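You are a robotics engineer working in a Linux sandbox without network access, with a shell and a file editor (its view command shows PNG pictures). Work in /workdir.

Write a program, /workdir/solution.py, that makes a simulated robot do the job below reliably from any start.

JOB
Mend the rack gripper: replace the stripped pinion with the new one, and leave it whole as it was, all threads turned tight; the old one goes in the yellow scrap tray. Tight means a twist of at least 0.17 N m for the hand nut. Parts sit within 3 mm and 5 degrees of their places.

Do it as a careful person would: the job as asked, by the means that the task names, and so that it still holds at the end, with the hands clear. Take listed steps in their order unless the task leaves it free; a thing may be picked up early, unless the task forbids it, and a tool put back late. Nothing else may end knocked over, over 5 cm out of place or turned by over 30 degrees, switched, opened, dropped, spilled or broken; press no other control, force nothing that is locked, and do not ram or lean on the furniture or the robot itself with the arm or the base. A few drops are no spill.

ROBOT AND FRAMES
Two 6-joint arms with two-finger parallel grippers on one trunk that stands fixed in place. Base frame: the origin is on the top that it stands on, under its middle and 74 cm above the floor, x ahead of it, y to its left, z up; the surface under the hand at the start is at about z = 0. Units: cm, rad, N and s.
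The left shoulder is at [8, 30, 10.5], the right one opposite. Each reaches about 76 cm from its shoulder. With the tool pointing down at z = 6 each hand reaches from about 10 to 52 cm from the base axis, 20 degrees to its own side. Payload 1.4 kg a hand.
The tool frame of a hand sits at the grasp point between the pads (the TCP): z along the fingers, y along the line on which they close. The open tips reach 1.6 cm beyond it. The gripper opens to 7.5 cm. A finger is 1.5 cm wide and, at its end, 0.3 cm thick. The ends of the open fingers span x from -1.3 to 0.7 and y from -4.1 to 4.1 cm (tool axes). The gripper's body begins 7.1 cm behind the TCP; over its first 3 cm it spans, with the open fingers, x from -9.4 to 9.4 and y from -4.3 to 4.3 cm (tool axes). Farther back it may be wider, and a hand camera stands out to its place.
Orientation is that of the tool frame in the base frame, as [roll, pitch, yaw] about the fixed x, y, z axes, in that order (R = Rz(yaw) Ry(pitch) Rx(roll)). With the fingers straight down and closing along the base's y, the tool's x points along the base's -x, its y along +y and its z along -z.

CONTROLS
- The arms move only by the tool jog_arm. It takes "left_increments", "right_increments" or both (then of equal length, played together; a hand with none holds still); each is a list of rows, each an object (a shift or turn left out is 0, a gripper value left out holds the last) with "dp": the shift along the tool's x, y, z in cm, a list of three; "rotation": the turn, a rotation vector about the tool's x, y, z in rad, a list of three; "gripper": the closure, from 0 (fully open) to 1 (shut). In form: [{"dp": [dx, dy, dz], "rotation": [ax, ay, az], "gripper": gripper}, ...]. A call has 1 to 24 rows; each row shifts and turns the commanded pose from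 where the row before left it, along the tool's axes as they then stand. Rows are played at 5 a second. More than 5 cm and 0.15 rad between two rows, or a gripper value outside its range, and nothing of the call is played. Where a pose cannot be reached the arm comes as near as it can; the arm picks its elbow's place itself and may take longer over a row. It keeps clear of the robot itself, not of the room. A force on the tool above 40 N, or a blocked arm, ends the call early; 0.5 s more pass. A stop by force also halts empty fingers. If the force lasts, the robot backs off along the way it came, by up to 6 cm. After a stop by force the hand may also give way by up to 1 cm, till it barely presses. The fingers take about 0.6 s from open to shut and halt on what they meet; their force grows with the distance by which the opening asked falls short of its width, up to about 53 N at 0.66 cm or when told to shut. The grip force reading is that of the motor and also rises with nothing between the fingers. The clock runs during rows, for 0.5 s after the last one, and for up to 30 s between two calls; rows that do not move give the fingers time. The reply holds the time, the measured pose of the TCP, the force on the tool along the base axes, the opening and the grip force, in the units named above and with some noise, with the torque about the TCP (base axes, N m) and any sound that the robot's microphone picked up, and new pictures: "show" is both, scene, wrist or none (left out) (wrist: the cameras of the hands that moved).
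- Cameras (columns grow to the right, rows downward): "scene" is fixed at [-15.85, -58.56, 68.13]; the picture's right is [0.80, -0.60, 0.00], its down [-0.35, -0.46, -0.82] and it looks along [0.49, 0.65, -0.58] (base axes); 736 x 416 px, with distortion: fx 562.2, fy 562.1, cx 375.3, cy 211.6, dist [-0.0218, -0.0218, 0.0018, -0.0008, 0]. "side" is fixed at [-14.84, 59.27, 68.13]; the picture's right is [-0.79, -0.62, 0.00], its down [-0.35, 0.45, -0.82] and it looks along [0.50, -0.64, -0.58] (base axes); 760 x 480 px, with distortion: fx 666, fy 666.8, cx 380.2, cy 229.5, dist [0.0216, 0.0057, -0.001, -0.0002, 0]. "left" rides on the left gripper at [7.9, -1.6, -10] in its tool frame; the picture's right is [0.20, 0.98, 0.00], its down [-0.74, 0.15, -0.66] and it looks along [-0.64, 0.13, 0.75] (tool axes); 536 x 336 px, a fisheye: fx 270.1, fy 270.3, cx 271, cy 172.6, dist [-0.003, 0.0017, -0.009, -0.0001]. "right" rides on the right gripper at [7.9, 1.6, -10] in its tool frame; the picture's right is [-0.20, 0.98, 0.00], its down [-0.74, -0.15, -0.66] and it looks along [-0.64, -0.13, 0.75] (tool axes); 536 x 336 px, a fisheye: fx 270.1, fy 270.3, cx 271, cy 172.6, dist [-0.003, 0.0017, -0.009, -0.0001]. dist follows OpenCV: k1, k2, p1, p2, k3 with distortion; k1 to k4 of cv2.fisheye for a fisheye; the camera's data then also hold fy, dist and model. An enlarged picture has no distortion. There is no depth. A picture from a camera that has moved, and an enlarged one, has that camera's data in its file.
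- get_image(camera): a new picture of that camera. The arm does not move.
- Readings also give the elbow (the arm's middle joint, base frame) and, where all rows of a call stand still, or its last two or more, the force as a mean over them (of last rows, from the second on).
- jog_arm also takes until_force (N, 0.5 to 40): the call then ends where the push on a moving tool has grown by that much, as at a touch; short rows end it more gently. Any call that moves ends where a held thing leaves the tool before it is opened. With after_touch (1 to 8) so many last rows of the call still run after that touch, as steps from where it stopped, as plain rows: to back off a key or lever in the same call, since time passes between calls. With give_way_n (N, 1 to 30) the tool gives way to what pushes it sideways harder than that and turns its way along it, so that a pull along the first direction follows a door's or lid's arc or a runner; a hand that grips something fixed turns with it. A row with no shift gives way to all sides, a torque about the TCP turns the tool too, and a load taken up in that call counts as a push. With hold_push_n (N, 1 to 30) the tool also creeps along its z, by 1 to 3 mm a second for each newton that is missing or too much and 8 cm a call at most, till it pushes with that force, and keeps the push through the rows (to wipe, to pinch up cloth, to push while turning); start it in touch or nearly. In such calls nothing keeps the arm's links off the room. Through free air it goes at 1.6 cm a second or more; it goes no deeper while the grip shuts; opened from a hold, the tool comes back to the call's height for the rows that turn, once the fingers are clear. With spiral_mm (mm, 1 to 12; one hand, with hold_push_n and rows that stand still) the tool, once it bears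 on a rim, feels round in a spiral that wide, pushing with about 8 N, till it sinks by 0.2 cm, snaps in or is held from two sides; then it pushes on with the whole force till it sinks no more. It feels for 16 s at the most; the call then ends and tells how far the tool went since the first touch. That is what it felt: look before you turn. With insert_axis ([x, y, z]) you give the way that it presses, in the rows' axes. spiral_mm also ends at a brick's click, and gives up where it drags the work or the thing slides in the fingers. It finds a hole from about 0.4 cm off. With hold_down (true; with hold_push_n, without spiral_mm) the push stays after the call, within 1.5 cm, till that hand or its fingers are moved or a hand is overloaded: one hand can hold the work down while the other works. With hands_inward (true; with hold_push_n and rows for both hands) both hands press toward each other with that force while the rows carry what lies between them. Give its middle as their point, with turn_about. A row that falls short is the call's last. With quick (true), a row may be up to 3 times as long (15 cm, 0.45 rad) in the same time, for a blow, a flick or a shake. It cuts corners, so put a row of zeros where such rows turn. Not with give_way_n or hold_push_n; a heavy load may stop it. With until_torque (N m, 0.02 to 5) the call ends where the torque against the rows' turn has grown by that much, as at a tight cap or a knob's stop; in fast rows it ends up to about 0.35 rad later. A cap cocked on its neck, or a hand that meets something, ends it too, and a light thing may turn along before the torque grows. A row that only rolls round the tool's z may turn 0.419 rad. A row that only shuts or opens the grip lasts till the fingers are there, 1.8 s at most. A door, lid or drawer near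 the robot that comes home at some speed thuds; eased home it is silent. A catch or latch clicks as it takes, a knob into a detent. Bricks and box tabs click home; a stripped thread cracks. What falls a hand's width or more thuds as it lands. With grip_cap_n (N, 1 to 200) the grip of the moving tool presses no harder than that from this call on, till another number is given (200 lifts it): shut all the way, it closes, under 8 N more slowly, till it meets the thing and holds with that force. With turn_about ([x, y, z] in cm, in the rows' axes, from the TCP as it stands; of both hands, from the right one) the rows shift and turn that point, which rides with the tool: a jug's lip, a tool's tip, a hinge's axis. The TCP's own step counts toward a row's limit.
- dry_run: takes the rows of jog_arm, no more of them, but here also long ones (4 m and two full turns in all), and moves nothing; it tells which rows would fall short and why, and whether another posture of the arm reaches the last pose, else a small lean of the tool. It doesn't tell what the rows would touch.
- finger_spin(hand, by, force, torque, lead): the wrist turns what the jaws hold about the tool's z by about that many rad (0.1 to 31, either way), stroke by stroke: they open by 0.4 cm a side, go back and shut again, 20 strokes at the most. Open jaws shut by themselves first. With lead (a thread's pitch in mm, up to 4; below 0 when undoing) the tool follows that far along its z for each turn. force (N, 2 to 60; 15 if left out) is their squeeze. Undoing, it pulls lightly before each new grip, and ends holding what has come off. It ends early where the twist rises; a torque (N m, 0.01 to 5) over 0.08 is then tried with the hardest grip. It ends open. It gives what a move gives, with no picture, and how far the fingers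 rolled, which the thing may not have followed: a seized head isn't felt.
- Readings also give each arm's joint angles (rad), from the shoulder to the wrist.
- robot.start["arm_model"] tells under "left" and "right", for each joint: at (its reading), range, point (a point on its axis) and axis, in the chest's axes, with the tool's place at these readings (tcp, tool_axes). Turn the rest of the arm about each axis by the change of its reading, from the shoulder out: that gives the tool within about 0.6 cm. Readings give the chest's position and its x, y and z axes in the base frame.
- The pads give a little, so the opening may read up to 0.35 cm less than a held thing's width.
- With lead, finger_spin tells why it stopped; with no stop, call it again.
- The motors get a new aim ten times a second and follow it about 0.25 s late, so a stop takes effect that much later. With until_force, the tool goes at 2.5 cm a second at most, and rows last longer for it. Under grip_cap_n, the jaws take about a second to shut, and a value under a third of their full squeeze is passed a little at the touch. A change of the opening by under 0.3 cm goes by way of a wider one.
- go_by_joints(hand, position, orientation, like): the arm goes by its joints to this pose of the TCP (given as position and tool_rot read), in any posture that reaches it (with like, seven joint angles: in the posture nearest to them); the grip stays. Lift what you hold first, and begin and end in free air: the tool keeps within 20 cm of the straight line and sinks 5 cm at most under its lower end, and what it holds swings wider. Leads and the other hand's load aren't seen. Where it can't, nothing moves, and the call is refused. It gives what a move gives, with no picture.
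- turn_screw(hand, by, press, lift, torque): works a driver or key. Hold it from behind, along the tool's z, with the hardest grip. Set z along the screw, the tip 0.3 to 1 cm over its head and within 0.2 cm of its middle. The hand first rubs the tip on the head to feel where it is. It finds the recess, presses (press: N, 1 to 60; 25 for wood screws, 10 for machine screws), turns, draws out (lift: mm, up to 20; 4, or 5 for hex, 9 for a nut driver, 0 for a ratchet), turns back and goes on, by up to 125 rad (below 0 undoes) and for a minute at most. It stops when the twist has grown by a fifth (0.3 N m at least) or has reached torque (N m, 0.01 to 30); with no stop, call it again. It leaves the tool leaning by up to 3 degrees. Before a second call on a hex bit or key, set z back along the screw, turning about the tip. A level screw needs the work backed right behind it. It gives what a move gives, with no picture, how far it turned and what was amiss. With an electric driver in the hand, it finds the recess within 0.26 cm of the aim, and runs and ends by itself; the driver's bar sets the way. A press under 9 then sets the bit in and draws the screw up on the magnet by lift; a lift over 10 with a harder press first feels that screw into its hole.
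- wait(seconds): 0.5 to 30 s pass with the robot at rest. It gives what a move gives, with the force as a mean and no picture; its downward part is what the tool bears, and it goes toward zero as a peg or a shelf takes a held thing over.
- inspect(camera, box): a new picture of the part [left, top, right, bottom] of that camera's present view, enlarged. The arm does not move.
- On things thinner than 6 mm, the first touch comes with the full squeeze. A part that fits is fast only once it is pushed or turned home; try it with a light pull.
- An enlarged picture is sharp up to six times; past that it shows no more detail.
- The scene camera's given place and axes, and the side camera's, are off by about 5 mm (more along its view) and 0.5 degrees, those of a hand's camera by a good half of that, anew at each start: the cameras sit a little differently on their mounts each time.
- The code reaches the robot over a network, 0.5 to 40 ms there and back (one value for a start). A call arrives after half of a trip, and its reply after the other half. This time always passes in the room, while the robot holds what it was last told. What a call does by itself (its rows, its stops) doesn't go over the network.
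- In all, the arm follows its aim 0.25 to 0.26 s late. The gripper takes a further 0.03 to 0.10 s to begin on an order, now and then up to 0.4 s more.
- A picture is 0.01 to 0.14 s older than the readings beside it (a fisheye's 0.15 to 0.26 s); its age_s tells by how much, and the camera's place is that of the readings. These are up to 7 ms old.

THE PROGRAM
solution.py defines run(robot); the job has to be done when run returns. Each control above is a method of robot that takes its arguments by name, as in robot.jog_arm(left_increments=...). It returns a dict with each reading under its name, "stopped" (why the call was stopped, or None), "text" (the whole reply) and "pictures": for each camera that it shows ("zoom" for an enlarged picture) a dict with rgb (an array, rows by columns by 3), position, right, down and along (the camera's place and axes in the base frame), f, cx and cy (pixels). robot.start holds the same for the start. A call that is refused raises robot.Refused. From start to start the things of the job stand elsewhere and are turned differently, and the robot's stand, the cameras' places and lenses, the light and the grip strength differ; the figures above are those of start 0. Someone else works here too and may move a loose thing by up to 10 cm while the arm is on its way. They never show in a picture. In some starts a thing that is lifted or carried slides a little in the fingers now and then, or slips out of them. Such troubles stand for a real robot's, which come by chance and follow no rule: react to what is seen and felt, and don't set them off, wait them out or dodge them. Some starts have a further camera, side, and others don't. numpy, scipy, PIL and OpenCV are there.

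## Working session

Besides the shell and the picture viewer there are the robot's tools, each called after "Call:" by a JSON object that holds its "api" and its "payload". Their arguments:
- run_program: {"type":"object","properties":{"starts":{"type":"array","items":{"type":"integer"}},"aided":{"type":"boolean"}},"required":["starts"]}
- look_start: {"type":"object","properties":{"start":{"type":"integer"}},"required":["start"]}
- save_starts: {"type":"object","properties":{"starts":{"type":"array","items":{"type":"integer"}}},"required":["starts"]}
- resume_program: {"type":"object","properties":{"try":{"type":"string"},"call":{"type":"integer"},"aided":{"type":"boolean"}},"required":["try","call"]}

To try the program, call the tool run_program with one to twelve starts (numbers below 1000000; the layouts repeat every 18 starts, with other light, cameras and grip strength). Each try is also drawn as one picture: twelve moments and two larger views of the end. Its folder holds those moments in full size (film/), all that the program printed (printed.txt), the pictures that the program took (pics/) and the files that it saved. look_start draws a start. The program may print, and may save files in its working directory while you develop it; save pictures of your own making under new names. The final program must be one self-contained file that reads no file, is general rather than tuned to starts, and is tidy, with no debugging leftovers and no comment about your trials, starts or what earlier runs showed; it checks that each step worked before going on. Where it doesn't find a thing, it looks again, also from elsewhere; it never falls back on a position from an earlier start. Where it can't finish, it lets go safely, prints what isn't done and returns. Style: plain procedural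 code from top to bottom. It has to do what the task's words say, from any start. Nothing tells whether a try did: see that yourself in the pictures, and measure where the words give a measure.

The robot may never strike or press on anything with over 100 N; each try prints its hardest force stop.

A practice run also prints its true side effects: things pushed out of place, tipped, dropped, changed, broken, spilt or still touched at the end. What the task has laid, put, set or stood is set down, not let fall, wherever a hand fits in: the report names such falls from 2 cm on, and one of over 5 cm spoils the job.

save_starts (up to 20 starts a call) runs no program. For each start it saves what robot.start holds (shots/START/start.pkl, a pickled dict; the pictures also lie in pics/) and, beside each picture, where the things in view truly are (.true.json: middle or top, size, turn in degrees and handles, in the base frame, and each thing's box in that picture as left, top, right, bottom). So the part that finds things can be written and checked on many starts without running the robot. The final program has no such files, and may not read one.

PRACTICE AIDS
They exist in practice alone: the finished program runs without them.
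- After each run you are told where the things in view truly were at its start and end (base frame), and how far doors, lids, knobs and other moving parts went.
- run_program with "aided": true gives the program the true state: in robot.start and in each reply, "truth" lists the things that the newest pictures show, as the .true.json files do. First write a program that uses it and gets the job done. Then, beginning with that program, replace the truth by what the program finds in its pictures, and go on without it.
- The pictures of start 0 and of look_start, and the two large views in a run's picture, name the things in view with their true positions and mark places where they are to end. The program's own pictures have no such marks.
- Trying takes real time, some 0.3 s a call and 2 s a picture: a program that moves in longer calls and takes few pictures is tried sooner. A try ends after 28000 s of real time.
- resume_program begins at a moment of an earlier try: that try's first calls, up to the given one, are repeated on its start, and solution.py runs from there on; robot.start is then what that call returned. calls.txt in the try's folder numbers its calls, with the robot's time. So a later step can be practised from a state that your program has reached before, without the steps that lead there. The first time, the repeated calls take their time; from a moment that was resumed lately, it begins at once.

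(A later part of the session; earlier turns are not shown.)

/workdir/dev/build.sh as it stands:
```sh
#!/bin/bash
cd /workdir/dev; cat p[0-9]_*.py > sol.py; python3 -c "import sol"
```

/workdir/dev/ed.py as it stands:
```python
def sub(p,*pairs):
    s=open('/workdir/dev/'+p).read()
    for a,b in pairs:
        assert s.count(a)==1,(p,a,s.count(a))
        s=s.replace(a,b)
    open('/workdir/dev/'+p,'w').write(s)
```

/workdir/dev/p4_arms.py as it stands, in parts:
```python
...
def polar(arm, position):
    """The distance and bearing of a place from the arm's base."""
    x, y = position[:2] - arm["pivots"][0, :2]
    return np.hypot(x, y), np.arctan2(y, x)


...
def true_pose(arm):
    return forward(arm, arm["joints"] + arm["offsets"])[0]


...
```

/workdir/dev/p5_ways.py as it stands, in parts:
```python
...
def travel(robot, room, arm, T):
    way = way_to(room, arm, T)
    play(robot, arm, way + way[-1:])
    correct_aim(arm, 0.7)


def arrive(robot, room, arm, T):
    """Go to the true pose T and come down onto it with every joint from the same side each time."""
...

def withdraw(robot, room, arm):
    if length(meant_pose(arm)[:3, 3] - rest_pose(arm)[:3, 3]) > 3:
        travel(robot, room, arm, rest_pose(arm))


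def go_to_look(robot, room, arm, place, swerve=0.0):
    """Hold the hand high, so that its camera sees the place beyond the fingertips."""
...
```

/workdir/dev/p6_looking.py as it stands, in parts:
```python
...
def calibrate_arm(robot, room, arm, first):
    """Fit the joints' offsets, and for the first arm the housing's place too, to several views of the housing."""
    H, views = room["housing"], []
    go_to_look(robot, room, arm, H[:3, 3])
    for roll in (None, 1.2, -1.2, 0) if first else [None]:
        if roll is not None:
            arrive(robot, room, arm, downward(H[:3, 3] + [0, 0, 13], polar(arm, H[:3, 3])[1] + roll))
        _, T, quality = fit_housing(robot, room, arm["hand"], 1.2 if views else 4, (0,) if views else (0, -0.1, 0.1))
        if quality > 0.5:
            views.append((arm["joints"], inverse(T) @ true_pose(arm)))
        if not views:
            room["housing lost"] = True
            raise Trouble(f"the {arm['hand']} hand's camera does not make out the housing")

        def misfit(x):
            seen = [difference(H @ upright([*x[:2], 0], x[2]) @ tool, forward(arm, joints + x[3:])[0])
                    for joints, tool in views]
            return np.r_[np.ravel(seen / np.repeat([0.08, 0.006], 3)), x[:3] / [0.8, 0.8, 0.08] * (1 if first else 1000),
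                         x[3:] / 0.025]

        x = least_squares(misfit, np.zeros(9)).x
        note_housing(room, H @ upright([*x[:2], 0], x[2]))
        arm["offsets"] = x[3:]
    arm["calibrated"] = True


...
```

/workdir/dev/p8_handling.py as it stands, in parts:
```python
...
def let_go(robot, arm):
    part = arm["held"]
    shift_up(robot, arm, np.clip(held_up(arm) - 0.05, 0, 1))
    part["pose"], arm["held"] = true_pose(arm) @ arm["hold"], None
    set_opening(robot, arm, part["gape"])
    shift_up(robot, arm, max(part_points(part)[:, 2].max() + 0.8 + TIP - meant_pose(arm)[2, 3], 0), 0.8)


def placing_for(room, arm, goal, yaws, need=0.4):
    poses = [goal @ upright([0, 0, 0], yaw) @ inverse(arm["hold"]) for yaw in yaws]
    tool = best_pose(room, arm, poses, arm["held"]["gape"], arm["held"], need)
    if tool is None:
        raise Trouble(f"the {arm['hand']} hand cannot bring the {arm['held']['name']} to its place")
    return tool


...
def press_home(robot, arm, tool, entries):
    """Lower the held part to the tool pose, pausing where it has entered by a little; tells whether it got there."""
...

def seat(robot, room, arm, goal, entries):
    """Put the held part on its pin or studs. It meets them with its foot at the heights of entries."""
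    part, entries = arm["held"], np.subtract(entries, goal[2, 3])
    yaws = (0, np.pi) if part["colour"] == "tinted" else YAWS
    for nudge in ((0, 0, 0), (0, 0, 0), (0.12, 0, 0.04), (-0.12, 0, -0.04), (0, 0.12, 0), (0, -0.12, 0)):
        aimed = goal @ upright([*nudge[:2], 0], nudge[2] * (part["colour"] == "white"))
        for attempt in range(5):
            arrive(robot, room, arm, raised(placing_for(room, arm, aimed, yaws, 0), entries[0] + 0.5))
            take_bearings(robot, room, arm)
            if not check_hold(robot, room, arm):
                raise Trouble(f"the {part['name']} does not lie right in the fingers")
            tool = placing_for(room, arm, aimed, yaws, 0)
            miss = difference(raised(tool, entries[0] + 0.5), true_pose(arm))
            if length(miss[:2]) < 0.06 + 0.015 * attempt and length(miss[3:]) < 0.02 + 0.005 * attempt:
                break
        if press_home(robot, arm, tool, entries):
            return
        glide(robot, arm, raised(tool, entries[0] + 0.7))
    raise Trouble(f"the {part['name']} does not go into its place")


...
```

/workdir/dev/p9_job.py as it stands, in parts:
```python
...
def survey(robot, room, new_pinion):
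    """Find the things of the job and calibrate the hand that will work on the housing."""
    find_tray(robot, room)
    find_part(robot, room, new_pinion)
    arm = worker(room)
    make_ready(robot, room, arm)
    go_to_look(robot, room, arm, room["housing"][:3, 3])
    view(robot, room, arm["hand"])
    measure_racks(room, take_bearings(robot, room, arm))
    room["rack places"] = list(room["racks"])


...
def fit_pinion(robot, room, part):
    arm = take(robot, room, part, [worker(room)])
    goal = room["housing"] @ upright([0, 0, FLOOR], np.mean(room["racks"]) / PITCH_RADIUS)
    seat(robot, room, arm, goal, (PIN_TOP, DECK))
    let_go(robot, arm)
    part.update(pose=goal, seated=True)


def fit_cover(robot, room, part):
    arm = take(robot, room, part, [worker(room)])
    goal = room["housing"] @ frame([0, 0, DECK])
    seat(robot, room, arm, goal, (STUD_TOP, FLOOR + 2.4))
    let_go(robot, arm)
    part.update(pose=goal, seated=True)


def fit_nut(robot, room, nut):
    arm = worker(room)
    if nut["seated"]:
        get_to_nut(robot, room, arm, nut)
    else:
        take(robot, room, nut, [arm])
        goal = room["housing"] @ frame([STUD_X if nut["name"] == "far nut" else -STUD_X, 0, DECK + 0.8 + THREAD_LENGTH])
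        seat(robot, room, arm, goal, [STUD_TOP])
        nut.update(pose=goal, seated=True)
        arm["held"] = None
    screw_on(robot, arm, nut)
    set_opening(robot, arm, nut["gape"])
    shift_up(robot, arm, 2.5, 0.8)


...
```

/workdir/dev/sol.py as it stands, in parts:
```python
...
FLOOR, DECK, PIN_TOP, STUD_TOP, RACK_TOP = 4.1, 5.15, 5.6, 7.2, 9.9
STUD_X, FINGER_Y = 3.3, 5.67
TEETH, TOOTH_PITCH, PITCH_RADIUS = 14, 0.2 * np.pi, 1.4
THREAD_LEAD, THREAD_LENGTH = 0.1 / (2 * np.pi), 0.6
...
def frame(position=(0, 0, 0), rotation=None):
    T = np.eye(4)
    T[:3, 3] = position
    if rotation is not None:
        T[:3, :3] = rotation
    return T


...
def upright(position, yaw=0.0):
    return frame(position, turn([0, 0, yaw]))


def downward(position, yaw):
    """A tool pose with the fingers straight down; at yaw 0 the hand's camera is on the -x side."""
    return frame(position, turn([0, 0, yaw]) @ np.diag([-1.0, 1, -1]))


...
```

```bash
cd /workdir; python3 - <<'E'
import sys;sys.path.insert(0,'/workdir/dev')
from ed import sub
sub('p8_handling.py',('''def seat(robot, room, arm, goal, entries):
    """Put the held part on its pin or studs. It meets them with its foot at the heights of entries."""
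    part, entries = arm["held"], np.subtract(entries, goal[2, 3])
''','''def seat(robot, room, arm, place, entries):
    """Put the held part on its pin or studs, at this place in the housing. Its foot meets them at the entries' heights."""
    part, entries = arm["held"], np.subtract(entries, place[2, 3])
'''),
('''        aimed = goal @ upright([*nudge[:2], 0], nudge[2] * (part["colour"] == "white"))
''','''        aimed = place @ upright([*nudge[:2], 0], nudge[2] * (part["colour"] == "white"))
'''),
('placing_for(room, arm, aimed, yaws, 0), entries','placing_for(room, arm, room["housing"] @ aimed, yaws, 0), entries'),
('tool = placing_for(room, arm, aimed, yaws, 0)','tool = placing_for(room, arm, room["housing"] @ aimed, yaws, 0)'),
('''        if press_home(robot, arm, tool, entries):
            return
''','''        if press_home(robot, arm, tool, entries):
            part.update(pose=room["housing"] @ place, seated=True)
            return
'''),
('''    part["pose"], arm["held"] = true_pose(arm) @ arm["hold"], None
''','''    if not part["seated"]:
        part["pose"] = true_pose(arm) @ arm["hold"]
    arm["held"] = None
'''))
sub('p9_job.py',('''    goal = room["housing"] @ upright([0, 0, FLOOR], np.mean(room["racks"]) / PITCH_RADIUS)
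    seat(robot, room, arm, goal, (PIN_TOP, DECK))
    let_go(robot, arm)
    part.update(pose=goal, seated=True)
''','''    seat(robot, room, arm, upright([0, 0, FLOOR], np.mean(room["racks"]) / PITCH_RADIUS), (PIN_TOP, DECK))
    let_go(robot, arm)
'''),('''    goal = room["housing"] @ frame([0, 0, DECK])
    seat(robot, room, arm, goal, (STUD_TOP, FLOOR + 2.4))
    let_go(robot, arm)
    part.update(pose=goal, seated=True)
''','''    seat(robot, room, arm, frame([0, 0, DECK]), (STUD_TOP, FLOOR + 2.4))
    let_go(robot, arm)
'''),('''        goal = room["housing"] @ frame([STUD_X if nut["name"] == "far nut" else -STUD_X, 0, DECK + 0.8 + THREAD_LENGTH])
        seat(robot, room, arm, goal, [STUD_TOP])
        nut.update(pose=goal, seated=True)
''','''        x = STUD_X if nut["name"] == "far nut" else -STUD_X
        seat(robot, room, arm, frame([x, 0, DECK + 0.8 + THREAD_LENGTH]), [STUD_TOP])
'''),
('''    go_to_look(robot, room, arm, room["housing"][:3, 3])
''','''    travel(robot, room, arm, over_housing(room, arm))
'''))
sub('p6_looking.py',('''arrive(robot, room, arm, downward(H[:3, 3] + [0, 0, 13], polar(arm, H[:3, 3])[1] + roll))''','''arrive(robot, room, arm, over_housing(room, arm, roll))'''))
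sub('p5_ways.py',('''def withdraw(''','''def over_housing(room, arm, roll=0.0):
    place = room["housing"][:3, 3] + [0, 0, 13]
    return downward(place, polar(arm, place)[1] + roll)


def withdraw('''))
E
bash dev/build.sh
```

```text
(no output)
```

Call:
{"api": "run_program", "payload": {"starts": [0,2,5,6,7,8,9,10,11,12,14,15], "aided": true}}

```text
start 0: the program ran to its end; ended at 596 s after 310 calls; force stops 0; side effects: none; picture: runs/018_start0/film.png
truly, at the start (base frame, cm): finger rack middle [29.7, 6.8, 7.0], turned -90.0 degrees; finger rack middle [28.3, 3.2, 7.0], turned 90.0 degrees; new pinion middle [31.1, 22.9, 1.2], turned -179.0 degrees; gear cover middle [29.0, 5.0, 5.6], turned -90.0 degrees; hand nut middle [25.7, 5.0, 6.6], turned -90.0 degrees; hand nut middle [32.3, 5.0, 6.6], turned -90.0 degrees; stripped pinion middle [29.0, 5.0, 5.3], turned -90.0 degrees; yellow scrap tray top [40.2, -21.9, 0.4], turned -51.0 degrees; scrap tray middle [40.2, -21.9, 1.5], turned -51.0 degrees; leaflet middle [49.6, 12.3, 13.3], turned -92.0 degrees; gripper housing middle [29.0, 5.0, 3.6], turned -90.0 degrees; parts bin middle [62.0, -47.0, 6.3], turned -94.0 degrees; steel parts dish middle [63.0, 55.0, 2.1], turned -90.0 degrees
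truly, at the end (base frame, cm): finger rack middle [29.7, 6.9, 7.0], turned -90.0 degrees; finger rack middle [28.3, 3.2, 7.0], turned 90.0 degrees; new pinion middle [29.0, 5.0, 5.3], turned 168.0 degrees; gear cover middle [29.1, 5.1, 5.6], turned -90.0 degrees; hand nut middle [25.7, 5.0, 6.6], turned -85.0 degrees; hand nut middle [32.3, 5.0, 6.6], turned -138.0 degrees; stripped pinion middle [39.8, -21.1, 1.6], turned -90.0 degrees; yellow scrap tray top [40.2, -21.9, 0.4], turned -51.0 degrees; scrap tray middle [40.2, -21.9, 1.5], turned -51.0 degrees; gripper housing middle [29.0, 5.0, 3.6], turned -90.0 degrees; leaflet middle [50.1, 11.9, 13.3], turned -90.0 degrees; parts bin middle [62.0, -47.0, 6.3], turned -94.0 degrees
Done.

start 2: the program ran to its end; ended at 603 s after 312 calls; force stops 0; side effects: none; picture: runs/018_start2/film.png
truly, at the start (base frame, cm): finger rack middle [29.7, 6.8, 7.0], turned -90.0 degrees; finger rack middle [28.3, 3.2, 7.0], turned 90.0 degrees; new pinion middle [18.5, 20.0, 1.2], turned -143.0 degrees; gear cover middle [29.0, 5.0, 5.6], turned -90.0 degrees; hand nut middle [25.7, 5.0, 6.6], turned -90.0 degrees; hand nut middle [32.3, 5.0, 6.6], turned -90.0 degrees; stripped pinion middle [29.0, 5.0, 5.3], turned -90.0 degrees; yellow scrap tray top [16.7, -17.2, 0.4], turned -67.0 degrees; gripper housing middle [29.0, 5.0, 3.6], turned -90.0 degrees; scrap tray middle [16.7, -17.2, 1.5], turned -67.0 degrees; parts bin middle [62.0, -47.0, 6.3], turned -94.0 degrees; leaflet middle [51.1, -1.7, 13.3], turned -93.0 degrees; steel parts dish middle [63.0, 55.0, 2.1], turned -90.0 degrees
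truly, at the end (base frame, cm): finger rack middle [29.8, 6.8, 7.0], turned -90.0 degrees; finger rack middle [28.4, 3.2, 7.0], turned 90.0 degrees; new pinion middle [29.1, 5.0, 5.3], turned -167.0 degrees; gear cover middle [29.2, 5.1, 5.6], turned -90.0 degrees; hand nut middle [25.8, 5.0, 6.6], turned 36.0 degrees; hand nut middle [32.4, 5.0, 6.6], turned -86.0 degrees; stripped pinion middle [16.1, -16.1, 1.6], turned -88.0 degrees; yellow scrap tray top [16.7, -17.2, 0.4], turned -67.0 degrees; scrap tray middle [16.7, -17.2, 1.5], turned -67.0 degrees; gripper housing middle [29.1, 5.0, 3.6], turned -90.0 degrees; leaflet middle [51.1, -1.7, 13.3], turned -93.0 degrees; parts bin middle [62.0, -47.0, 6.3], turned -94.0 degrees
Trouble: the fingers met something on their way down to the stripped pinion
Done.

start 5: the program ran to its end; ended at 1405 s after 803 calls; force stops 0; side effects: none; picture: runs/018_start5/film.png
truly, at the start (base frame, cm): finger rack middle [24.7, -3.2, 7.0], turned -90.0 degrees; finger rack middle [23.3, -6.8, 7.0], turned 90.0 degrees; new pinion middle [14.3, 14.0, 1.2], turned 67.0 degrees; gear cover middle [24.0, -5.0, 5.6], turned -90.0 degrees; hand nut middle [20.7, -5.0, 6.6], turned -90.0 degrees; hand nut middle [27.3, -5.0, 6.6], turned -90.0 degrees; stripped pinion middle [24.0, -5.0, 5.3], turned -90.0 degrees; yellow scrap tray top [23.6, -35.0, 0.4], turned -120.0 degrees; scrap tray middle [23.6, -35.0, 1.5], turned -120.0 degrees; steel parts dish middle [58.0, 45.0, 2.1], turned -90.0 degrees; leaflet middle [57.2, -5.3, 13.3], turned -92.0 degrees; gripper housing middle [24.0, -5.0, 3.6], turned -90.0 degrees; parts bin middle [57.0, -57.0, 6.3], turned -94.0 degrees
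truly, at the end (base frame, cm): finger rack middle [24.7, -3.1, 7.0], turned -90.0 degrees; finger rack middle [23.3, -6.8, 7.0], turned 90.0 degrees; new pinion middle [24.1, -5.0, 5.3], turned 40.0 degrees; gear cover middle [24.1, -5.0, 5.6], turned -90.0 degrees; hand nut middle [14.3, -5.2, 0.7], turned 105.0 degrees; hand nut middle [14.4, 1.3, 0.7], turned 135.0 degrees; stripped pinion middle [22.3, -36.2, 1.6], turned -91.0 degrees; yellow scrap tray top [23.6, -35.0, 0.4], turned -120.0 degrees; scrap tray middle [23.6, -35.0, 1.5], turned -120.0 degrees; gripper housing middle [24.0, -5.0, 3.6], turned -90.0 degrees; steel parts dish middle [58.0, 45.0, 2.1], turned -90.0 degrees; leaflet middle [57.2, -5.3, 13.3], turned -92.0 degrees; parts bin middle [57.0, -57.0, 6.3], turned -94.0 degrees
Trouble: the far nut cannot be picked up
Trouble: the far nut cannot be picked up
Trouble: the far nut cannot be picked up
Trouble: the far nut cannot be picked up
Trouble: the far nut cannot be picked up
Trouble: the far nut cannot be picked up
Not done: screw on the far nut, screw on the near nut

start 6: the program ran to its end; ended at 549 s after 269 calls; force stops 0; side effects: none; picture: runs/018_start6/film.png
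truly, at the start (base frame, cm): finger rack middle [29.7, 16.8, 7.0], turned -90.0 degrees; finger rack middle [28.3, 13.2, 7.0], turned 90.0 degrees; new pinion middle [26.7, 33.3, 1.2], turned 23.0 degrees; gear cover middle [29.0, 15.0, 5.6], turned -90.0 degrees; hand nut middle [25.7, 15.0, 6.6], turned -90.0 degrees; hand nut middle [32.3, 15.0, 6.6], turned -90.0 degrees; stripped pinion middle [29.0, 15.0, 5.3], turned -90.0 degrees; yellow scrap tray top [16.8, -7.8, 0.4], turned -120.0 degrees; gripper housing middle [29.0, 15.0, 3.6], turned -90.0 degrees; parts bin middle [62.0, -37.0, 6.3], turned -94.0 degrees; leaflet middle [60.2, 6.6, 13.3], turned -87.0 degrees; scrap tray middle [16.8, -7.8, 1.5], turned -120.0 degrees; steel parts dish middle [63.0, 65.0, 2.1], turned -90.0 degrees
truly, at the end (base frame, cm): finger rack middle [29.7, 16.8, 7.0], turned -90.0 degrees; finger rack middle [28.3, 13.1, 7.0], turned 90.0 degrees; new pinion middle [29.0, 15.0, 5.3], turned 14.0 degrees; gear cover middle [29.1, 15.0, 5.6], turned -89.0 degrees; hand nut middle [25.7, 15.0, 6.6], turned 94.0 degrees; hand nut middle [32.3, 15.0, 6.6], turned -56.0 degrees; stripped pinion middle [15.8, -8.9, 1.6], turned -90.0 degrees; yellow scrap tray top [16.8, -7.8, 0.4], turned -120.0 degrees; gripper housing middle [29.0, 15.0, 3.6], turned -90.0 degrees; scrap tray middle [16.8, -7.8, 1.5], turned -120.0 degrees; parts bin middle [62.0, -37.0, 6.3], turned -94.0 degrees; leaflet middle [60.2, 6.6, 13.3], turned -87.0 degrees
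Done.

start 7: the program ran to its end; ended at 602 s after 508 calls; force stops 0; side effects: none; picture: runs/018_start7/film.png
truly, at the start (base frame, cm): finger rack middle [29.7, 6.8, 7.0], turned -90.0 degrees; finger rack middle [28.3, 3.2, 7.0], turned 90.0 degrees; new pinion middle [29.7, 20.4, 1.2], turned -108.0 degrees; gear cover middle [29.0, 5.0, 5.6], turned -90.0 degrees; hand nut middle [25.7, 5.0, 6.6], turned -90.0 degrees; hand nut middle [32.3, 5.0, 6.6], turned -90.0 degrees; stripped pinion middle [29.0, 5.0, 5.3], turned -90.0 degrees; yellow scrap tray top [31.3, -25.7, 0.4], turned -109.0 degrees; leaflet middle [48.1, 12.3, 13.3], turned -90.0 degrees; scrap tray middle [31.3, -25.7, 1.5], turned -109.0 degrees; gripper housing middle [29.0, 5.0, 3.6], turned -90.0 degrees; parts bin middle [62.0, -47.0, 6.3], turned -94.0 degrees; steel parts dish middle [63.0, 55.0, 2.1], turned -90.0 degrees
truly, at the end (base frame, cm): finger rack middle [29.7, 6.8, 7.0], turned -90.0 degrees; finger rack middle [28.3, 3.2, 7.0], turned 90.0 degrees; new pinion middle [29.7, 20.4, 1.2], turned -108.0 degrees; gear cover middle [29.0, 5.0, 5.6], turned -90.0 degrees; hand nut middle [19.5, 5.8, 0.7], turned 84.0 degrees; hand nut middle [19.4, -0.6, 0.7], turned -131.0 degrees; stripped pinion middle [29.0, 5.0, 5.3], turned -89.0 degrees; yellow scrap tray top [31.3, -25.7, 0.4], turned -109.0 degrees; scrap tray middle [31.3, -25.7, 1.5], turned -109.0 degrees; gripper housing middle [29.0, 5.0, 3.6], turned -90.0 degrees; leaflet middle [48.1, 12.3, 13.3], turned -90.0 degrees; parts bin middle [62.0, -47.0, 6.3], turned -94.0 degrees
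Trouble: the cover slipped out of the fingers
Trouble: the cover is nowhere to be seen
Trouble: the cover is nowhere to be seen
Trouble: the cover is nowhere to be seen
Trouble: the cover is nowhere to be seen
Trouble: the cover is nowhere to be seen
Not done: take off the cover, scrap the stripped pinion, fit the new pinion, fit the cover, screw on the far nut, screw on the near nut

start 8: the program ran to its end; ended at 597 s after 301 calls; force stops 0; side effects: none; picture: runs/018_start8/film.png
truly, at the start (base frame, cm): finger rack middle [29.7, 6.8, 7.0], turned -90.0 degrees; finger rack middle [28.3, 3.2, 7.0], turned 90.0 degrees; new pinion middle [29.6, 24.4, 1.2], turned -21.0 degrees; gear cover middle [29.0, 5.0, 5.6], turned -90.0 degrees; hand nut middle [25.7, 5.0, 6.6], turned -90.0 degrees; hand nut middle [32.3, 5.0, 6.6], turned -90.0 degrees; stripped pinion middle [29.0, 5.0, 5.3], turned -90.0 degrees; yellow scrap tray top [27.7, -24.8, 0.4], turned -82.0 degrees; scrap tray middle [27.7, -24.8, 1.5], turned -82.0 degrees; gripper housing middle [29.0, 5.0, 3.6], turned -90.0 degrees; leaflet middle [54.1, -3.9, 13.3], turned -85.0 degrees; parts bin middle [62.0, -47.0, 6.3], turned -94.0 degrees; steel parts dish middle [63.0, 55.0, 2.1], turned -90.0 degrees
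truly, at the end (base frame, cm): finger rack middle [29.8, 6.8, 7.0], turned -90.0 degrees; finger rack middle [28.3, 3.2, 7.0], turned 90.0 degrees; new pinion middle [29.1, 5.0, 5.3], turned -13.0 degrees; gear cover middle [29.1, 5.0, 5.6], turned -89.0 degrees; hand nut middle [25.7, 5.0, 6.6], turned -49.0 degrees; hand nut middle [32.3, 5.0, 6.6], turned -165.0 degrees; stripped pinion middle [26.6, -23.3, 1.6], turned -85.0 degrees; yellow scrap tray top [27.7, -24.8, 0.4], turned -82.0 degrees; scrap tray middle [27.7, -24.8, 1.5], turned -82.0 degrees; gripper housing middle [29.0, 5.0, 3.6], turned -90.0 degrees; leaflet middle [54.1, -3.9, 13.3], turned -85.0 degrees; parts bin middle [62.0, -47.0, 6.3], turned -94.0 degrees
Done.

start 9: the program ran to its end; ended at 574 s after 284 calls; force stops 0; side effects: none; picture: runs/018_start9/film.png
truly, at the start (base frame, cm): finger rack middle [29.7, -13.2, 7.0], turned -90.0 degrees; finger rack middle [28.3, -16.8, 7.0], turned 90.0 degrees; new pinion middle [17.3, 0.5, 1.2], turned 137.0 degrees; gear cover middle [29.0, -15.0, 5.6], turned -90.0 degrees; hand nut middle [25.7, -15.0, 6.6], turned -90.0 degrees; hand nut middle [32.3, -15.0, 6.6], turned -90.0 degrees; stripped pinion middle [29.0, -15.0, 5.3], turned -90.0 degrees; yellow scrap tray top [17.5, -39.6, 0.4], turned -103.0 degrees; leaflet middle [55.5, -16.8, 13.3], turned -84.0 degrees; gripper housing middle [29.0, -15.0, 3.6], turned -90.0 degrees; steel parts dish middle [63.0, 35.0, 2.1], turned -90.0 degrees; scrap tray middle [17.5, -39.6, 1.5], turned -103.0 degrees; parts bin middle [62.0, -67.0, 6.3], turned -94.0 degrees
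truly, at the end (base frame, cm): finger rack middle [29.7, -13.1, 7.0], turned -90.0 degrees; finger rack middle [28.4, -16.8, 7.0], turned 90.0 degrees; new pinion middle [29.0, -15.0, 5.3], turned 66.0 degrees; gear cover middle [29.1, -15.0, 5.6], turned -90.0 degrees; hand nut middle [25.7, -15.0, 6.6], turned -37.0 degrees; hand nut middle [32.3, -15.0, 6.6], turned 97.0 degrees; stripped pinion middle [17.3, -37.5, 1.6], turned -66.0 degrees; yellow scrap tray top [17.5, -39.6, 0.4], turned -103.0 degrees; scrap tray middle [17.5, -39.6, 1.5], turned -103.0 degrees; gripper housing middle [29.0, -15.0, 3.6], turned -90.0 degrees; leaflet middle [55.5, -16.8, 13.3], turned -84.0 degrees; steel parts dish middle [63.0, 35.0, 2.1], turned -90.0 degrees
Done.

start 10: the program ran to its end; ended at 626 s after 523 calls; force stops 0; side effects: grp worn is still touched; picture: runs/018_start10/film.png
truly, at the start (base frame, cm): finger rack middle [29.7, 6.8, 7.0], turned -90.0 degrees; finger rack middle [28.3, 3.2, 7.0], turned 90.0 degrees; new pinion middle [30.2, 21.1, 1.2], turned 64.0 degrees; gear cover middle [29.0, 5.0, 5.6], turned -90.0 degrees; hand nut middle [25.7, 5.0, 6.6], turned -90.0 degrees; hand nut middle [32.3, 5.0, 6.6], turned -90.0 degrees; stripped pinion middle [29.0, 5.0, 5.3], turned -90.0 degrees; yellow scrap tray top [21.6, -21.4, 0.4], turned -82.0 degrees; scrap tray middle [21.6, -21.4, 1.5], turned -82.0 degrees; leaflet middle [50.8, 6.1, 13.3], turned -97.0 degrees; gripper housing middle [29.0, 5.0, 3.6], turned -90.0 degrees; parts bin middle [62.0, -47.0, 6.3], turned -94.0 degrees; steel parts dish middle [63.0, 55.0, 2.1], turned -90.0 degrees
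truly, at the end (base frame, cm): finger rack middle [29.7, 7.0, 7.0], turned -89.0 degrees; finger rack middle [28.3, 2.9, 7.0], turned 91.0 degrees; new pinion middle [30.2, 21.1, 1.2], turned 64.0 degrees; gear cover middle [14.2, 14.0, 0.4], turned -89.0 degrees; hand nut middle [19.2, 5.7, 0.7], turned 62.0 degrees; hand nut middle [19.0, -0.8, 0.7], turned 177.0 degrees; stripped pinion middle [26.1, 32.4, 13.1], turned -79.0 degrees; yellow scrap tray top [21.6, -21.4, 0.4], turned -82.0 degrees; scrap tray middle [21.6, -21.4, 1.5], turned -82.0 degrees; gripper housing middle [29.0, 5.0, 3.6], turned -90.0 degrees; leaflet middle [50.8, 6.1, 13.3], turned -97.0 degrees; parts bin middle [62.0, -47.0, 6.3], turned -94.0 degrees
Trouble: the left hand cannot bring the stripped pinion to its place
Trouble: the stripped pinion is nowhere to be seen
Trouble: the stripped pinion is nowhere to be seen
Trouble: the stripped pinion is nowhere to be seen
Trouble: the stripped pinion is nowhere to be seen
Trouble: the stripped pinion is nowhere to be seen
Not done: scrap the stripped pinion, fit the new pinion, fit the cover, screw on the far nut, screw on the near nut

start 11: the program ran to its end; ended at 627 s after 338 calls; force stops 0; side effects: none; picture: runs/018_start11/film.png
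truly, at the start (base frame, cm): finger rack middle [29.7, 11.8, 7.0], turned -90.0 degrees; finger rack middle [28.3, 8.2, 7.0], turned 90.0 degrees; new pinion middle [28.7, -4.9, 1.2], turned -47.0 degrees; gear cover middle [29.0, 10.0, 5.6], turned -90.0 degrees; hand nut middle [25.7, 10.0, 6.6], turned -90.0 degrees; hand nut middle [32.3, 10.0, 6.6], turned -90.0 degrees; stripped pinion middle [29.0, 10.0, 5.3], turned -90.0 degrees; yellow scrap tray top [32.1, -17.1, 0.4], turned -56.0 degrees; leaflet middle [51.1, 23.1, 13.3], turned -97.0 degrees; scrap tray middle [32.1, -17.1, 1.5], turned -56.0 degrees; gripper housing middle [29.0, 10.0, 3.6], turned -90.0 degrees; parts bin middle [62.0, -42.0, 6.3], turned -94.0 degrees; steel parts dish middle [63.0, 60.0, 2.1], turned -90.0 degrees
truly, at the end (base frame, cm): finger rack middle [29.7, 11.8, 7.0], turned -90.0 degrees; finger rack middle [28.3, 8.2, 7.0], turned 90.0 degrees; new pinion middle [28.7, -4.9, 1.2], turned -47.0 degrees; gear cover middle [14.7, -1.2, 0.4], turned -141.0 degrees; hand nut middle [19.2, 6.8, 0.7], turned -32.0 degrees; hand nut middle [17.2, 13.1, 0.7], turned 101.0 degrees; stripped pinion middle [29.0, 10.0, 5.3], turned -88.0 degrees; yellow scrap tray top [32.1, -17.1, 0.4], turned -56.0 degrees; scrap tray middle [32.1, -17.1, 1.5], turned -56.0 degrees; gripper housing middle [29.0, 10.0, 3.6], turned -90.0 degrees; leaflet middle [51.1, 23.1, 13.3], turned -97.0 degrees; parts bin middle [62.0, -42.0, 6.3], turned -94.0 degrees
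Trouble: the right hand's camera does not make out the housing
Trouble: the gripper is nowhere to be seen
Trouble: the gripper is nowhere to be seen
Trouble: the gripper is nowhere to be seen
Trouble: the gripper is nowhere to be seen
Trouble: the gripper is nowhere to be seen
Not done: scrap the stripped pinion, fit the new pinion, fit the cover, screw on the far nut, screw on the near nut

start 12: the program ran to its end; ended at 570 s after 295 calls; force stops 0; side effects: none; picture: runs/018_start12/film.png
truly, at the start (base frame, cm): finger rack middle [29.7, 6.8, 7.0], turned -90.0 degrees; finger rack middle [28.3, 3.2, 7.0], turned 90.0 degrees; new pinion middle [39.1, 16.2, 1.2], turned 125.0 degrees; gear cover middle [29.0, 5.0, 5.6], turned -90.0 degrees; hand nut middle [25.7, 5.0, 6.6], turned -90.0 degrees; hand nut middle [32.3, 5.0, 6.6], turned -90.0 degrees; stripped pinion middle [29.0, 5.0, 5.3], turned -90.0 degrees; yellow scrap tray top [26.2, -14.4, 0.4], turned -65.0 degrees; scrap tray middle [26.2, -14.4, 1.5], turned -65.0 degrees; leaflet middle [57.4, 13.3, 13.3], turned -79.0 degrees; gripper housing middle [29.0, 5.0, 3.6], turned -90.0 degrees; parts bin middle [62.0, -47.0, 6.3], turned -94.0 degrees; steel parts dish middle [63.0, 55.0, 2.1], turned -90.0 degrees
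truly, at the end (base frame, cm): finger rack middle [29.7, 6.9, 7.0], turned -89.0 degrees; finger rack middle [28.3, 3.2, 7.0], turned 90.0 degrees; new pinion middle [29.0, 5.0, 5.3], turned 118.0 degrees; gear cover middle [29.1, 5.0, 5.6], turned -90.0 degrees; hand nut middle [25.7, 4.9, 6.6], turned 39.0 degrees; hand nut middle [32.3, 4.9, 6.6], turned -158.0 degrees; stripped pinion middle [26.4, -15.8, 1.6], turned -41.0 degrees; yellow scrap tray top [26.2, -14.4, 0.4], turned -65.0 degrees; scrap tray middle [26.2, -14.4, 1.5], turned -65.0 degrees; gripper housing middle [29.0, 4.9, 3.6], turned -90.0 degrees; leaflet middle [57.4, 13.3, 13.3], turned -79.0 degrees; parts bin middle [62.0, -47.0, 6.3], turned -94.0 degrees
Done.

start 14: the program ran to its end; ended at 634 s after 411 calls; force stops 0; side effects: grp worn is still touched; picture: runs/018_start14/film.png
truly, at the start (base frame, cm): finger rack middle [29.7, 11.8, 7.0], turned -90.0 degrees; finger rack middle [28.3, 8.2, 7.0], turned 90.0 degrees; new pinion middle [13.8, 10.0, 1.2], turned 110.0 degrees; gear cover middle [29.0, 10.0, 5.6], turned -90.0 degrees; hand nut middle [25.7, 10.0, 6.6], turned -90.0 degrees; hand nut middle [32.3, 10.0, 6.6], turned -90.0 degrees; stripped pinion middle [29.0, 10.0, 5.3], turned -90.0 degrees; yellow scrap tray top [24.0, -15.8, 0.4], turned -126.0 degrees; leaflet middle [48.2, 15.8, 13.3], turned -84.0 degrees; gripper housing middle [29.0, 10.0, 3.6], turned -90.0 degrees; scrap tray middle [24.0, -15.8, 1.5], turned -126.0 degrees; parts bin middle [62.0, -42.0, 6.3], turned -94.0 degrees
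truly, at the end (base frame, cm): finger rack middle [29.7, 11.8, 7.0], turned -90.0 degrees; finger rack middle [29.2, 9.3, 7.2], turned 90.0 degrees; new pinion middle [20.0, 3.9, 1.2], turned 85.0 degrees; gear cover middle [25.2, 27.3, 0.4], turned -90.0 degrees; hand nut middle [19.4, 7.9, 0.7], turned -80.0 degrees; hand nut middle [17.4, 14.3, 0.7], turned 105.0 degrees; stripped pinion middle [24.1, 32.2, 13.4], turned -94.0 degrees; yellow scrap tray top [24.0, -15.8, 0.4], turned -126.0 degrees; scrap tray middle [24.0, -15.8, 1.5], turned -126.0 degrees; gripper housing middle [29.0, 10.0, 3.6], turned -90.0 degrees; leaflet middle [48.2, 15.8, 13.3], turned -84.0 degrees; parts bin middle [62.0, -42.0, 6.3], turned -94.0 degrees
Trouble: the left hand cannot bring the stripped pinion to its place
Trouble: the stripped pinion cannot be picked up
Trouble: the right hand has no clear way to [-11.  -10.8   5.4]
Trouble: the right hand has no clear way to [-11.  -10.8   5.4]
Trouble: the right hand has no clear way to [-11.  -10.8   5.4]
Trouble: the right hand has no clear way to [-11.  -10.8   5.4]
Not done: scrap the stripped pinion, fit the new pinion, fit the cover, screw on the far nut, screw on the near nut

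start 15: the program ran to its end; ended at 283 s after 144 calls; force stops 0; side effects: none; picture: runs/018_start15/film.png
truly, at the start (base frame, cm): finger rack middle [24.7, 6.8, 7.0], turned -90.0 degrees; finger rack middle [23.3, 3.2, 7.0], turned 90.0 degrees; new pinion middle [10.5, 3.8, 1.2], turned -121.0 degrees; gear cover middle [24.0, 5.0, 5.6], turned -90.0 degrees; hand nut middle [20.7, 5.0, 6.6], turned -90.0 degrees; hand nut middle [27.3, 5.0, 6.6], turned -90.0 degrees; stripped pinion middle [24.0, 5.0, 5.3], turned -90.0 degrees; yellow scrap tray top [15.7, -12.6, 0.4], turned -64.0 degrees; leaflet middle [50.2, 14.3, 13.3], turned -99.0 degrees; parts bin middle [57.0, -47.0, 6.3], turned -94.0 degrees; gripper housing middle [24.0, 5.0, 3.6], turned -90.0 degrees; scrap tray middle [15.7, -12.6, 1.5], turned -64.0 degrees; steel parts dish middle [58.0, 55.0, 2.1], turned -90.0 degrees
truly, at the end (base frame, cm): finger rack middle [24.7, 6.8, 7.0], turned -90.0 degrees; finger rack middle [23.3, 3.2, 7.0], turned 90.0 degrees; new pinion middle [10.5, 3.8, 1.2], turned -121.0 degrees; gear cover middle [22.5, 22.6, 0.4], turned -90.0 degrees; hand nut middle [13.2, 12.7, 0.7], turned -77.0 degrees; hand nut middle [6.5, 10.9, 0.7], turned 52.0 degrees; stripped pinion middle [15.2, -13.2, 1.6], turned -88.0 degrees; yellow scrap tray top [15.7, -12.6, 0.4], turned -64.0 degrees; scrap tray middle [15.7, -12.6, 1.5], turned -64.0 degrees; gripper housing middle [24.0, 5.0, 3.6], turned -90.0 degrees; leaflet middle [50.2, 14.3, 13.3], turned -99.0 degrees; parts bin middle [57.0, -47.0, 6.3], turned -94.0 degrees; steel parts dish middle [58.0, 55.0, 2.1], turned -90.0 degrees
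Trouble: the left hand has no clear way to [10.8  4.   5.4]
Trouble: the left hand has no clear way to [10.8  4.   5.4]
Trouble: the left hand has no clear way to [10.8  4.   5.4]
Trouble: the left hand has no clear way to [10.8  4.   5.4]
Trouble: the left hand has no clear way to [10.8  4.   5.4]
Trouble: the left hand has no clear way to [10.8  4.   5.4]
Not done: fit the new pinion, fit the cover, screw on the far nut, screw on the near nut
```

```bash
cd /workdir/runs; for d in 018_*; do echo $d $(tail -1 $d/log.txt); grep '!!!!!' $d/log.txt | cut -c1-330; done
```

```text
018_start0 310 596 travel left [24.99 31.48 15. ] y-0.0 t0.0 err [-1.16 0.17 0.14 0.72 0.53 2.7 ]
018_start10 523 626 travel right [ 25.01 -31.48 15. ] y-0.0 t0.0 err [ 0.24 0.05 0.12 -0.18 -0.37 0.4 ]
131   260 !!!!! Trouble('the left hand cannot bring the stripped pinion to its place') | nuts [19.2, 5.7, 0.7] y62 t0; [19.0, -0.8, 0.7] y177 t0 | cover [14.2, 14.0, 0.4] y-89 t0 | old [22.2, -17.4, 8.1] y-32 t4 | new [30.2, 21.1, 1.2] y64 t0 | tray [21.6, -21.4, 1.5] y-82 t0 | H [29.0, 5.0, 3.6] y-90 t0
216   351 !!!!! Trouble('the stripped pinion is nowhere to be seen') | nuts [19.2, 5.7, 0.7] y62 t0; [19.0, -0.8, 0.7] y177 t0 | cover [14.2, 14.0, 0.4] y-89 t0 | old [26.0, 32.3, 13.4] y-83 t1 | new [30.2, 21.1, 1.2] y64 t0 | tray [21.6, -21.4, 1.5] y-82 t0 | H [29.0, 5.0, 3.6] y-90 t0
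293   419 !!!!! Trouble('the stripped pinion is nowhere to be seen') | nuts [19.2, 5.7, 0.7] y62 t0; [19.0, -0.8, 0.7] y177 t0 | cover [14.2, 14.0, 0.4] y-89 t0 | old [26.0, 32.3, 13.1] y-82 t1 | new [30.2, 21.1, 1.2] y64 t0 | tray [21.6, -21.4, 1.5] y-82 t0 | H [29.0, 5.0, 3.6] y-90 t0
371   486 !!!!! Trouble('the stripped pinion is nowhere to be seen') | nuts [19.2, 5.7, 0.7] y62 t0; [19.0, -0.8, 0.7] y177 t0 | cover [14.2, 14.0, 0.4] y-89 t0 | old [26.1, 32.3, 13.2] y-81 t0 | new [30.2, 21.1, 1.2] y64 t0 | tray [21.6, -21.4, 1.5] y-82 t0 | H [29.0, 5.0, 3.6] y-90 t0
444   553 !!!!! Trouble('the stripped pinion is nowhere to be seen') | nuts [19.2, 5.7, 0.7] y62 t0; [19.0, -0.8, 0.7] y177 t0 | cover [14.2, 14.0, 0.4] y-89 t0 | old [26.2, 32.5, 13.3] y-80 t0 | new [30.2, 21.1, 1.2] y64 t0 | tray [21.6, -21.4, 1.5] y-82 t0 | H [29.0, 5.0, 3.6] y-90 t0
522   620 !!!!! Trouble('the stripped pinion is nowhere to be seen') | nuts [19.2, 5.7, 0.7] y62 t0; [19.0, -0.8, 0.7] y177 t0 | cover [14.2, 14.0, 0.4] y-89 t0 | old [26.1, 32.4, 13.1] y-79 t0 | new [30.2, 21.1, 1.2] y64 t0 | tray [21.6, -21.4, 1.5] y-82 t0 | H [29.0, 5.0, 3.6] y-90 t0
018_start11 338 627 travel right [ 25. -31.51 15. ] y-0.0 t0.0 err [-0.1 -0.13 0.17 0.21 -0.4 0.78]
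121   253 !!!!! Trouble("the right hand's camera does not make out the housing") | nuts [19.2, 6.8, 0.7] y-32 t0; [17.2, 13.1, 0.7] y101 t0 | cover [14.7, -1.2, 0.4] y-141 t0 | old [29.0, 10.0, 5.3] y-88 t0 | new [28.7, -4.9, 1.2] y-47 t0 | tray [32.1, -17.1, 1.5] y-56 t0 | H [29.0, 10.0, 3.6] y-90 t0
018_start12 295 570 travel left [24.99 31.49 15. ] y-0.0 t0.0 err [-1.41 0.16 -0.32 0.25 0.02 2.83]
018_start14 411 634 travel right [ 25. -31.52 15. ] y-0.0 t0.0 err [-0.35 -0.3 -0.21 -0.6 0.42 0.3 ]
128   262 !!!!! Trouble('the left hand cannot bring the stripped pinion to its place') | nuts [19.3, 8.0, 0.7] y-83 t0; [17.4, 14.3, 0.7] y105 t0 | cover [25.2, 27.3, 0.4] y-90 t0 | old [24.4, -13.1, 8.2] y-67 t6 | new [13.8, 10.0, 1.2] y110 t0 | tray [24.0, -15.8, 1.5] y-126 t0 | H [29.0, 10.0, 3.6] y-90 t0
326   526 !!!!! Trouble('the stripped pinion cannot be picked up') | nuts [19.4, 7.9, 0.7] y-80 t0; [17.4, 14.3, 0.7] y105 t0 | cover [25.2, 27.3, 0.4] y-90 t0 | old [24.0, 32.2, 13.3] y-93 t0 | new [19.6, 4.2, 1.2] y84 t0 | tray [24.0, -15.8, 1.5] y-126 t0 | H [29.0, 10.0, 3.6] y-90 t0
396   613 !!!!! Trouble('the right hand has no clear way to [-11.  -10.8   5.4]') | nuts [19.4, 7.9, 0.7] y-80 t0; [17.4, 14.3, 0.7] y105 t0 | cover [25.2, 27.3, 0.4] y-90 t0 | old [24.0, 32.2, 13.3] y-94 t0 | new [20.0, 3.9, 1.2] y85 t0 | tray [24.0, -15.8, 1.5] y-126 t0 | H [29.0, 10.0, 3.6] y-90 t0
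401   618 !!!!! Trouble('the right hand has no clear way to [-11.  -10.8   5.4]') | nuts [19.4, 7.9, 0.7] y-80 t0; [17.4, 14.3, 0.7] y105 t0 | cover [25.2, 27.3, 0.4] y-90 t0 | old [24.0, 32.2, 13.3] y-94 t0 | new [20.0, 3.9, 1.2] y85 t0 | tray [24.0, -15.8, 1.5] y-126 t0 | H [29.0, 10.0, 3.6] y-90 t0
405   621 !!!!! Trouble('the right hand has no clear way to [-11.  -10.8   5.4]') | nuts [19.4, 7.9, 0.7] y-80 t0; [17.4, 14.3, 0.7] y105 t0 | cover [25.2, 27.3, 0.4] y-90 t0 | old [24.0, 32.2, 13.3] y-94 t0 | new [20.0, 3.9, 1.2] y85 t0 | tray [24.0, -15.8, 1.5] y-126 t0 | H [29.0, 10.0, 3.6] y-90 t0
409   624 !!!!! Trouble('the right hand has no clear way to [-11.  -10.8   5.4]') | nuts [19.4, 7.9, 0.7] y-80 t0; [17.4, 14.3, 0.7] y105 t0 | cover [25.2, 27.3, 0.4] y-90 t0 | old [24.0, 32.2, 13.4] y-94 t0 | new [20.0, 3.9, 1.2] y85 t0 | tray [24.0, -15.8, 1.5] y-126 t0 | H [29.0, 10.0, 3.6] y-90 t0
018_start15 144 283 travel left [25. 31.52 15. ] y-0.0 t0.0 err [-0.22 -0.03 0.17 0.12 0.29 -0.16]
131   261 !!!!! Trouble('the left hand has no clear way to [10.8  4.   5.4]') | nuts [13.2, 12.7, 0.7] y-77 t0; [6.5, 10.9, 0.7] y52 t0 | cover [22.5, 22.6, 0.4] y-90 t0 | old [15.2, -13.2, 1.6] y-88 t0 | new [10.5, 3.8, 1.2] y-121 t0 | tray [15.7, -12.6, 1.5] y-64 t0 | H [24.0, 5.0, 3.6] y-90 t0
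134   265 !!!!! Trouble('the left hand has no clear way to [10.8  4.   5.4]') | nuts [13.2, 12.7, 0.7] y-77 t0; [6.5, 10.9, 0.7] y52 t0 | cover [22.5, 22.6, 0.4] y-90 t0 | old [15.2, -13.2, 1.6] y-88 t0 | new [10.5, 3.8, 1.2] y-121 t0 | tray [15.7, -12.6, 1.5] y-64 t0 | H [24.0, 5.0, 3.6] y-90 t0
136   267 !!!!! Trouble('the left hand has no clear way to [10.8  4.   5.4]') | nuts [13.2, 12.7, 0.7] y-77 t0; [6.5, 10.9, 0.7] y52 t0 | cover [22.5, 22.6, 0.4] y-90 t0 | old [15.2, -13.2, 1.6] y-88 t0 | new [10.5, 3.8, 1.2] y-121 t0 | tray [15.7, -12.6, 1.5] y-64 t0 | H [24.0, 5.0, 3.6] y-90 t0
138   269 !!!!! Trouble('the left hand has no clear way to [10.8  4.   5.4]') | nuts [13.2, 12.7, 0.7] y-77 t0; [6.5, 10.9, 0.7] y52 t0 | cover [22.5, 22.6, 0.4] y-90 t0 | old [15.2, -13.2, 1.6] y-88 t0 | new [10.5, 3.8, 1.2] y-121 t0 | tray [15.7, -12.6, 1.5] y-64 t0 | H [24.0, 5.0, 3.6] y-90 t0
140   271 !!!!! Trouble('the left hand has no clear way to [10.8  4.   5.4]') | nuts [13.2, 12.7, 0.7] y-77 t0; [6.5, 10.9, 0.7] y52 t0 | cover [22.5, 22.6, 0.4] y-90 t0 | old [15.2, -13.2, 1.6] y-88 t0 | new [10.5, 3.8, 1.2] y-121 t0 | tray [15.7, -12.6, 1.5] y-64 t0 | H [24.0, 5.0, 3.6] y-90 t0
142   274 !!!!! Trouble('the left hand has no clear way to [10.8  4.   5.4]') | nuts [13.2, 12.7, 0.7] y-77 t0; [6.5, 10.9, 0.7] y52 t0 | cover [22.5, 22.6, 0.4] y-90 t0 | old [15.2, -13.2, 1.6] y-88 t0 | new [10.5, 3.8, 1.2] y-121 t0 | tray [15.7, -12.6, 1.5] y-64 t0 | H [24.0, 5.0, 3.6] y-90 t0
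018_start2 312 603 travel left [25.01 31.5 15. ] y-0.0 t0.0 err [-1.33 0.13 0.11 0.73 0.51 2.73]
123   258 !!!!! Trouble('the fingers met something on their way down to the stripped pinion') | nuts [18.4, 5.6, 0.7] y64 t0; [18.5, -0.6, 0.7] y-30 t0 | cover [10.4, 10.5, 0.4] y-89 t0 | old [29.0, 5.0, 5.3] y-87 t0 | new [18.5, 20.0, 1.2] y-143 t0 | tray [16.7, -17.2, 1.5] y-67 t0 | H [29.0, 5.0, 3.6] y-90 t0
018_start5 803 1405 travel right [ 25.01 -31.48 15. ] y-0.0 t0.0 err [-0.14 -0.2 -0.12 -0.67 -0.09 0.23]
323   584 !!!!! Trouble('the far nut cannot be picked up') | nuts [14.3, -5.2, 0.7] y105 t0; [14.4, 1.3, 0.7] y135 t0 | cover [24.1, -5.0, 5.6] y-90 t0 | old [22.3, -36.2, 1.6] y-91 t0 | new [24.1, -5.0, 5.3] y40 t0 | tray [23.6, -35.0, 1.5] y-120 t0 | H [24.0, -5.0, 3.6] y-90 t0
427   748 !!!!! Trouble('the far nut cannot be picked up') | nuts [14.3, -5.2, 0.7] y105 t0; [14.4, 1.3, 0.7] y135 t0 | cover [24.1, -5.0, 5.6] y-90 t0 | old [22.3, -36.2, 1.6] y-91 t0 | new [24.1, -5.0, 5.3] y40 t0 | tray [23.6, -35.0, 1.5] y-120 t0 | H [24.0, -5.0, 3.6] y-90 t0
521   913 !!!!! Trouble('the far nut cannot be picked up') | nuts [14.3, -5.2, 0.7] y105 t0; [14.4, 1.3, 0.7] y135 t0 | cover [24.1, -5.0, 5.6] y-90 t0 | old [22.3, -36.2, 1.6] y-91 t0 | new [24.1, -5.0, 5.3] y40 t0 | tray [23.6, -35.0, 1.5] y-120 t0 | H [24.0, -5.0, 3.6] y-90 t0
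615  1075 !!!!! Trouble('the far nut cannot be picked up') | nuts [14.3, -5.2, 0.7] y105 t0; [14.4, 1.3, 0.7] y135 t0 | cover [24.1, -5.0, 5.6] y-90 t0 | old [22.3, -36.2, 1.6] y-91 t0 | new [24.1, -5.0, 5.3] y40 t0 | tray [23.6, -35.0, 1.5] y-120 t0 | H [24.0, -5.0, 3.6] y-90 t0
709  1238 !!!!! Trouble('the far nut cannot be picked up') | nuts [14.3, -5.2, 0.7] y105 t0; [14.4, 1.3, 0.7] y135 t0 | cover [24.1, -5.0, 5.6] y-90 t0 | old [22.3, -36.2, 1.6] y-91 t0 | new [24.1, -5.0, 5.3] y40 t0 | tray [23.6, -35.0, 1.5] y-120 t0 | H [24.0, -5.0, 3.6] y-90 t0
801  1398 !!!!! Trouble('the far nut cannot be picked up') | nuts [14.3, -5.2, 0.7] y105 t0; [14.4, 1.3, 0.7] y135 t0 | cover [24.1, -5.0, 5.6] y-90 t0 | old [22.3, -36.2, 1.6] y-91 t0 | new [24.1, -5.0, 5.3] y40 t0 | tray [23.6, -35.0, 1.5] y-120 t0 | H [24.0, -5.0, 3.6] y-90 t0
018_start6 269 549 travel left [25.01 31.5 15. ] y-0.0 t0.0 err [-0.65 -0.08 -0.1 0.18 0.51 2.03]
018_start7 508 602 travel right [ 24.99 -31.51 15. ] y-0.0 t0.0 err [ 0.2 -0.07 0.2 0.04 -0.87 -0.02]
106   225 !!!!! Trouble('the cover slipped out of the fingers') | nuts [19.5, 5.8, 0.7] y84 t0; [19.4, -0.6, 0.7] y-131 t0 | cover [29.0, 5.0, 5.6] y-90 t0 | old [29.0, 5.0, 5.3] y-89 t0 | new [29.7, 20.4, 1.2] y-108 t0 | tray [31.3, -25.7, 1.5] y-109 t0 | H [29.0, 5.0, 3.6] y-90 t0
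188   296 !!!!! Trouble('the cover is nowhere to be seen') | nuts [19.5, 5.8, 0.7] y84 t0; [19.4, -0.6, 0.7] y-131 t0 | cover [29.0, 5.0, 5.6] y-90 t0 | old [29.0, 5.0, 5.3] y-89 t0 | new [29.7, 20.4, 1.2] y-108 t0 | tray [31.3, -25.7, 1.5] y-109 t0 | H [29.0, 5.0, 3.6] y-90 t0
268   371 !!!!! Trouble('the cover is nowhere to be seen') | nuts [19.5, 5.8, 0.7] y84 t0; [19.4, -0.6, 0.7] y-131 t0 | cover [29.0, 5.0, 5.6] y-90 t0 | old [29.0, 5.0, 5.3] y-89 t0 | new [29.7, 20.4, 1.2] y-108 t0 | tray [31.3, -25.7, 1.5] y-109 t0 | H [29.0, 5.0, 3.6] y-90 t0
347   446 !!!!! Trouble('the cover is nowhere to be seen') | nuts [19.5, 5.8, 0.7] y84 t0; [19.4, -0.6, 0.7] y-131 t0 | cover [29.0, 5.0, 5.6] y-90 t0 | old [29.0, 5.0, 5.3] y-89 t0 | new [29.7, 20.4, 1.2] y-108 t0 | tray [31.3, -25.7, 1.5] y-109 t0 | H [29.0, 5.0, 3.6] y-90 t0
427   521 !!!!! Trouble('the cover is nowhere to be seen') | nuts [19.5, 5.8, 0.7] y84 t0; [19.4, -0.6, 0.7] y-131 t0 | cover [29.0, 5.0, 5.6] y-90 t0 | old [29.0, 5.0, 5.3] y-89 t0 | new [29.7, 20.4, 1.2] y-108 t0 | tray [31.3, -25.7, 1.5] y-109 t0 | H [29.0, 5.0, 3.6] y-90 t0
507   596 !!!!! Trouble('the cover is nowhere to be seen') | nuts [19.5, 5.8, 0.7] y84 t0; [19.4, -0.6, 0.7] y-131 t0 | cover [29.0, 5.0, 5.6] y-90 t0 | old [29.0, 5.0, 5.3] y-89 t0 | new [29.7, 20.4, 1.2] y-108 t0 | tray [31.3, -25.7, 1.5] y-109 t0 | H [29.0, 5.0, 3.6] y-90 t0
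018_start8 301 597 travel left [25. 31.5 15. ] y-0.0 t0.0 err [-0.75 -0.04 0.07 0.54 0.12 1.86]
018_start9 284 574 travel right [ 25.01 -31.5 15. ] y-0.0 t0.0 err [ 0.37 -0.02 -0.25 0.34 0.09 1.58]
```

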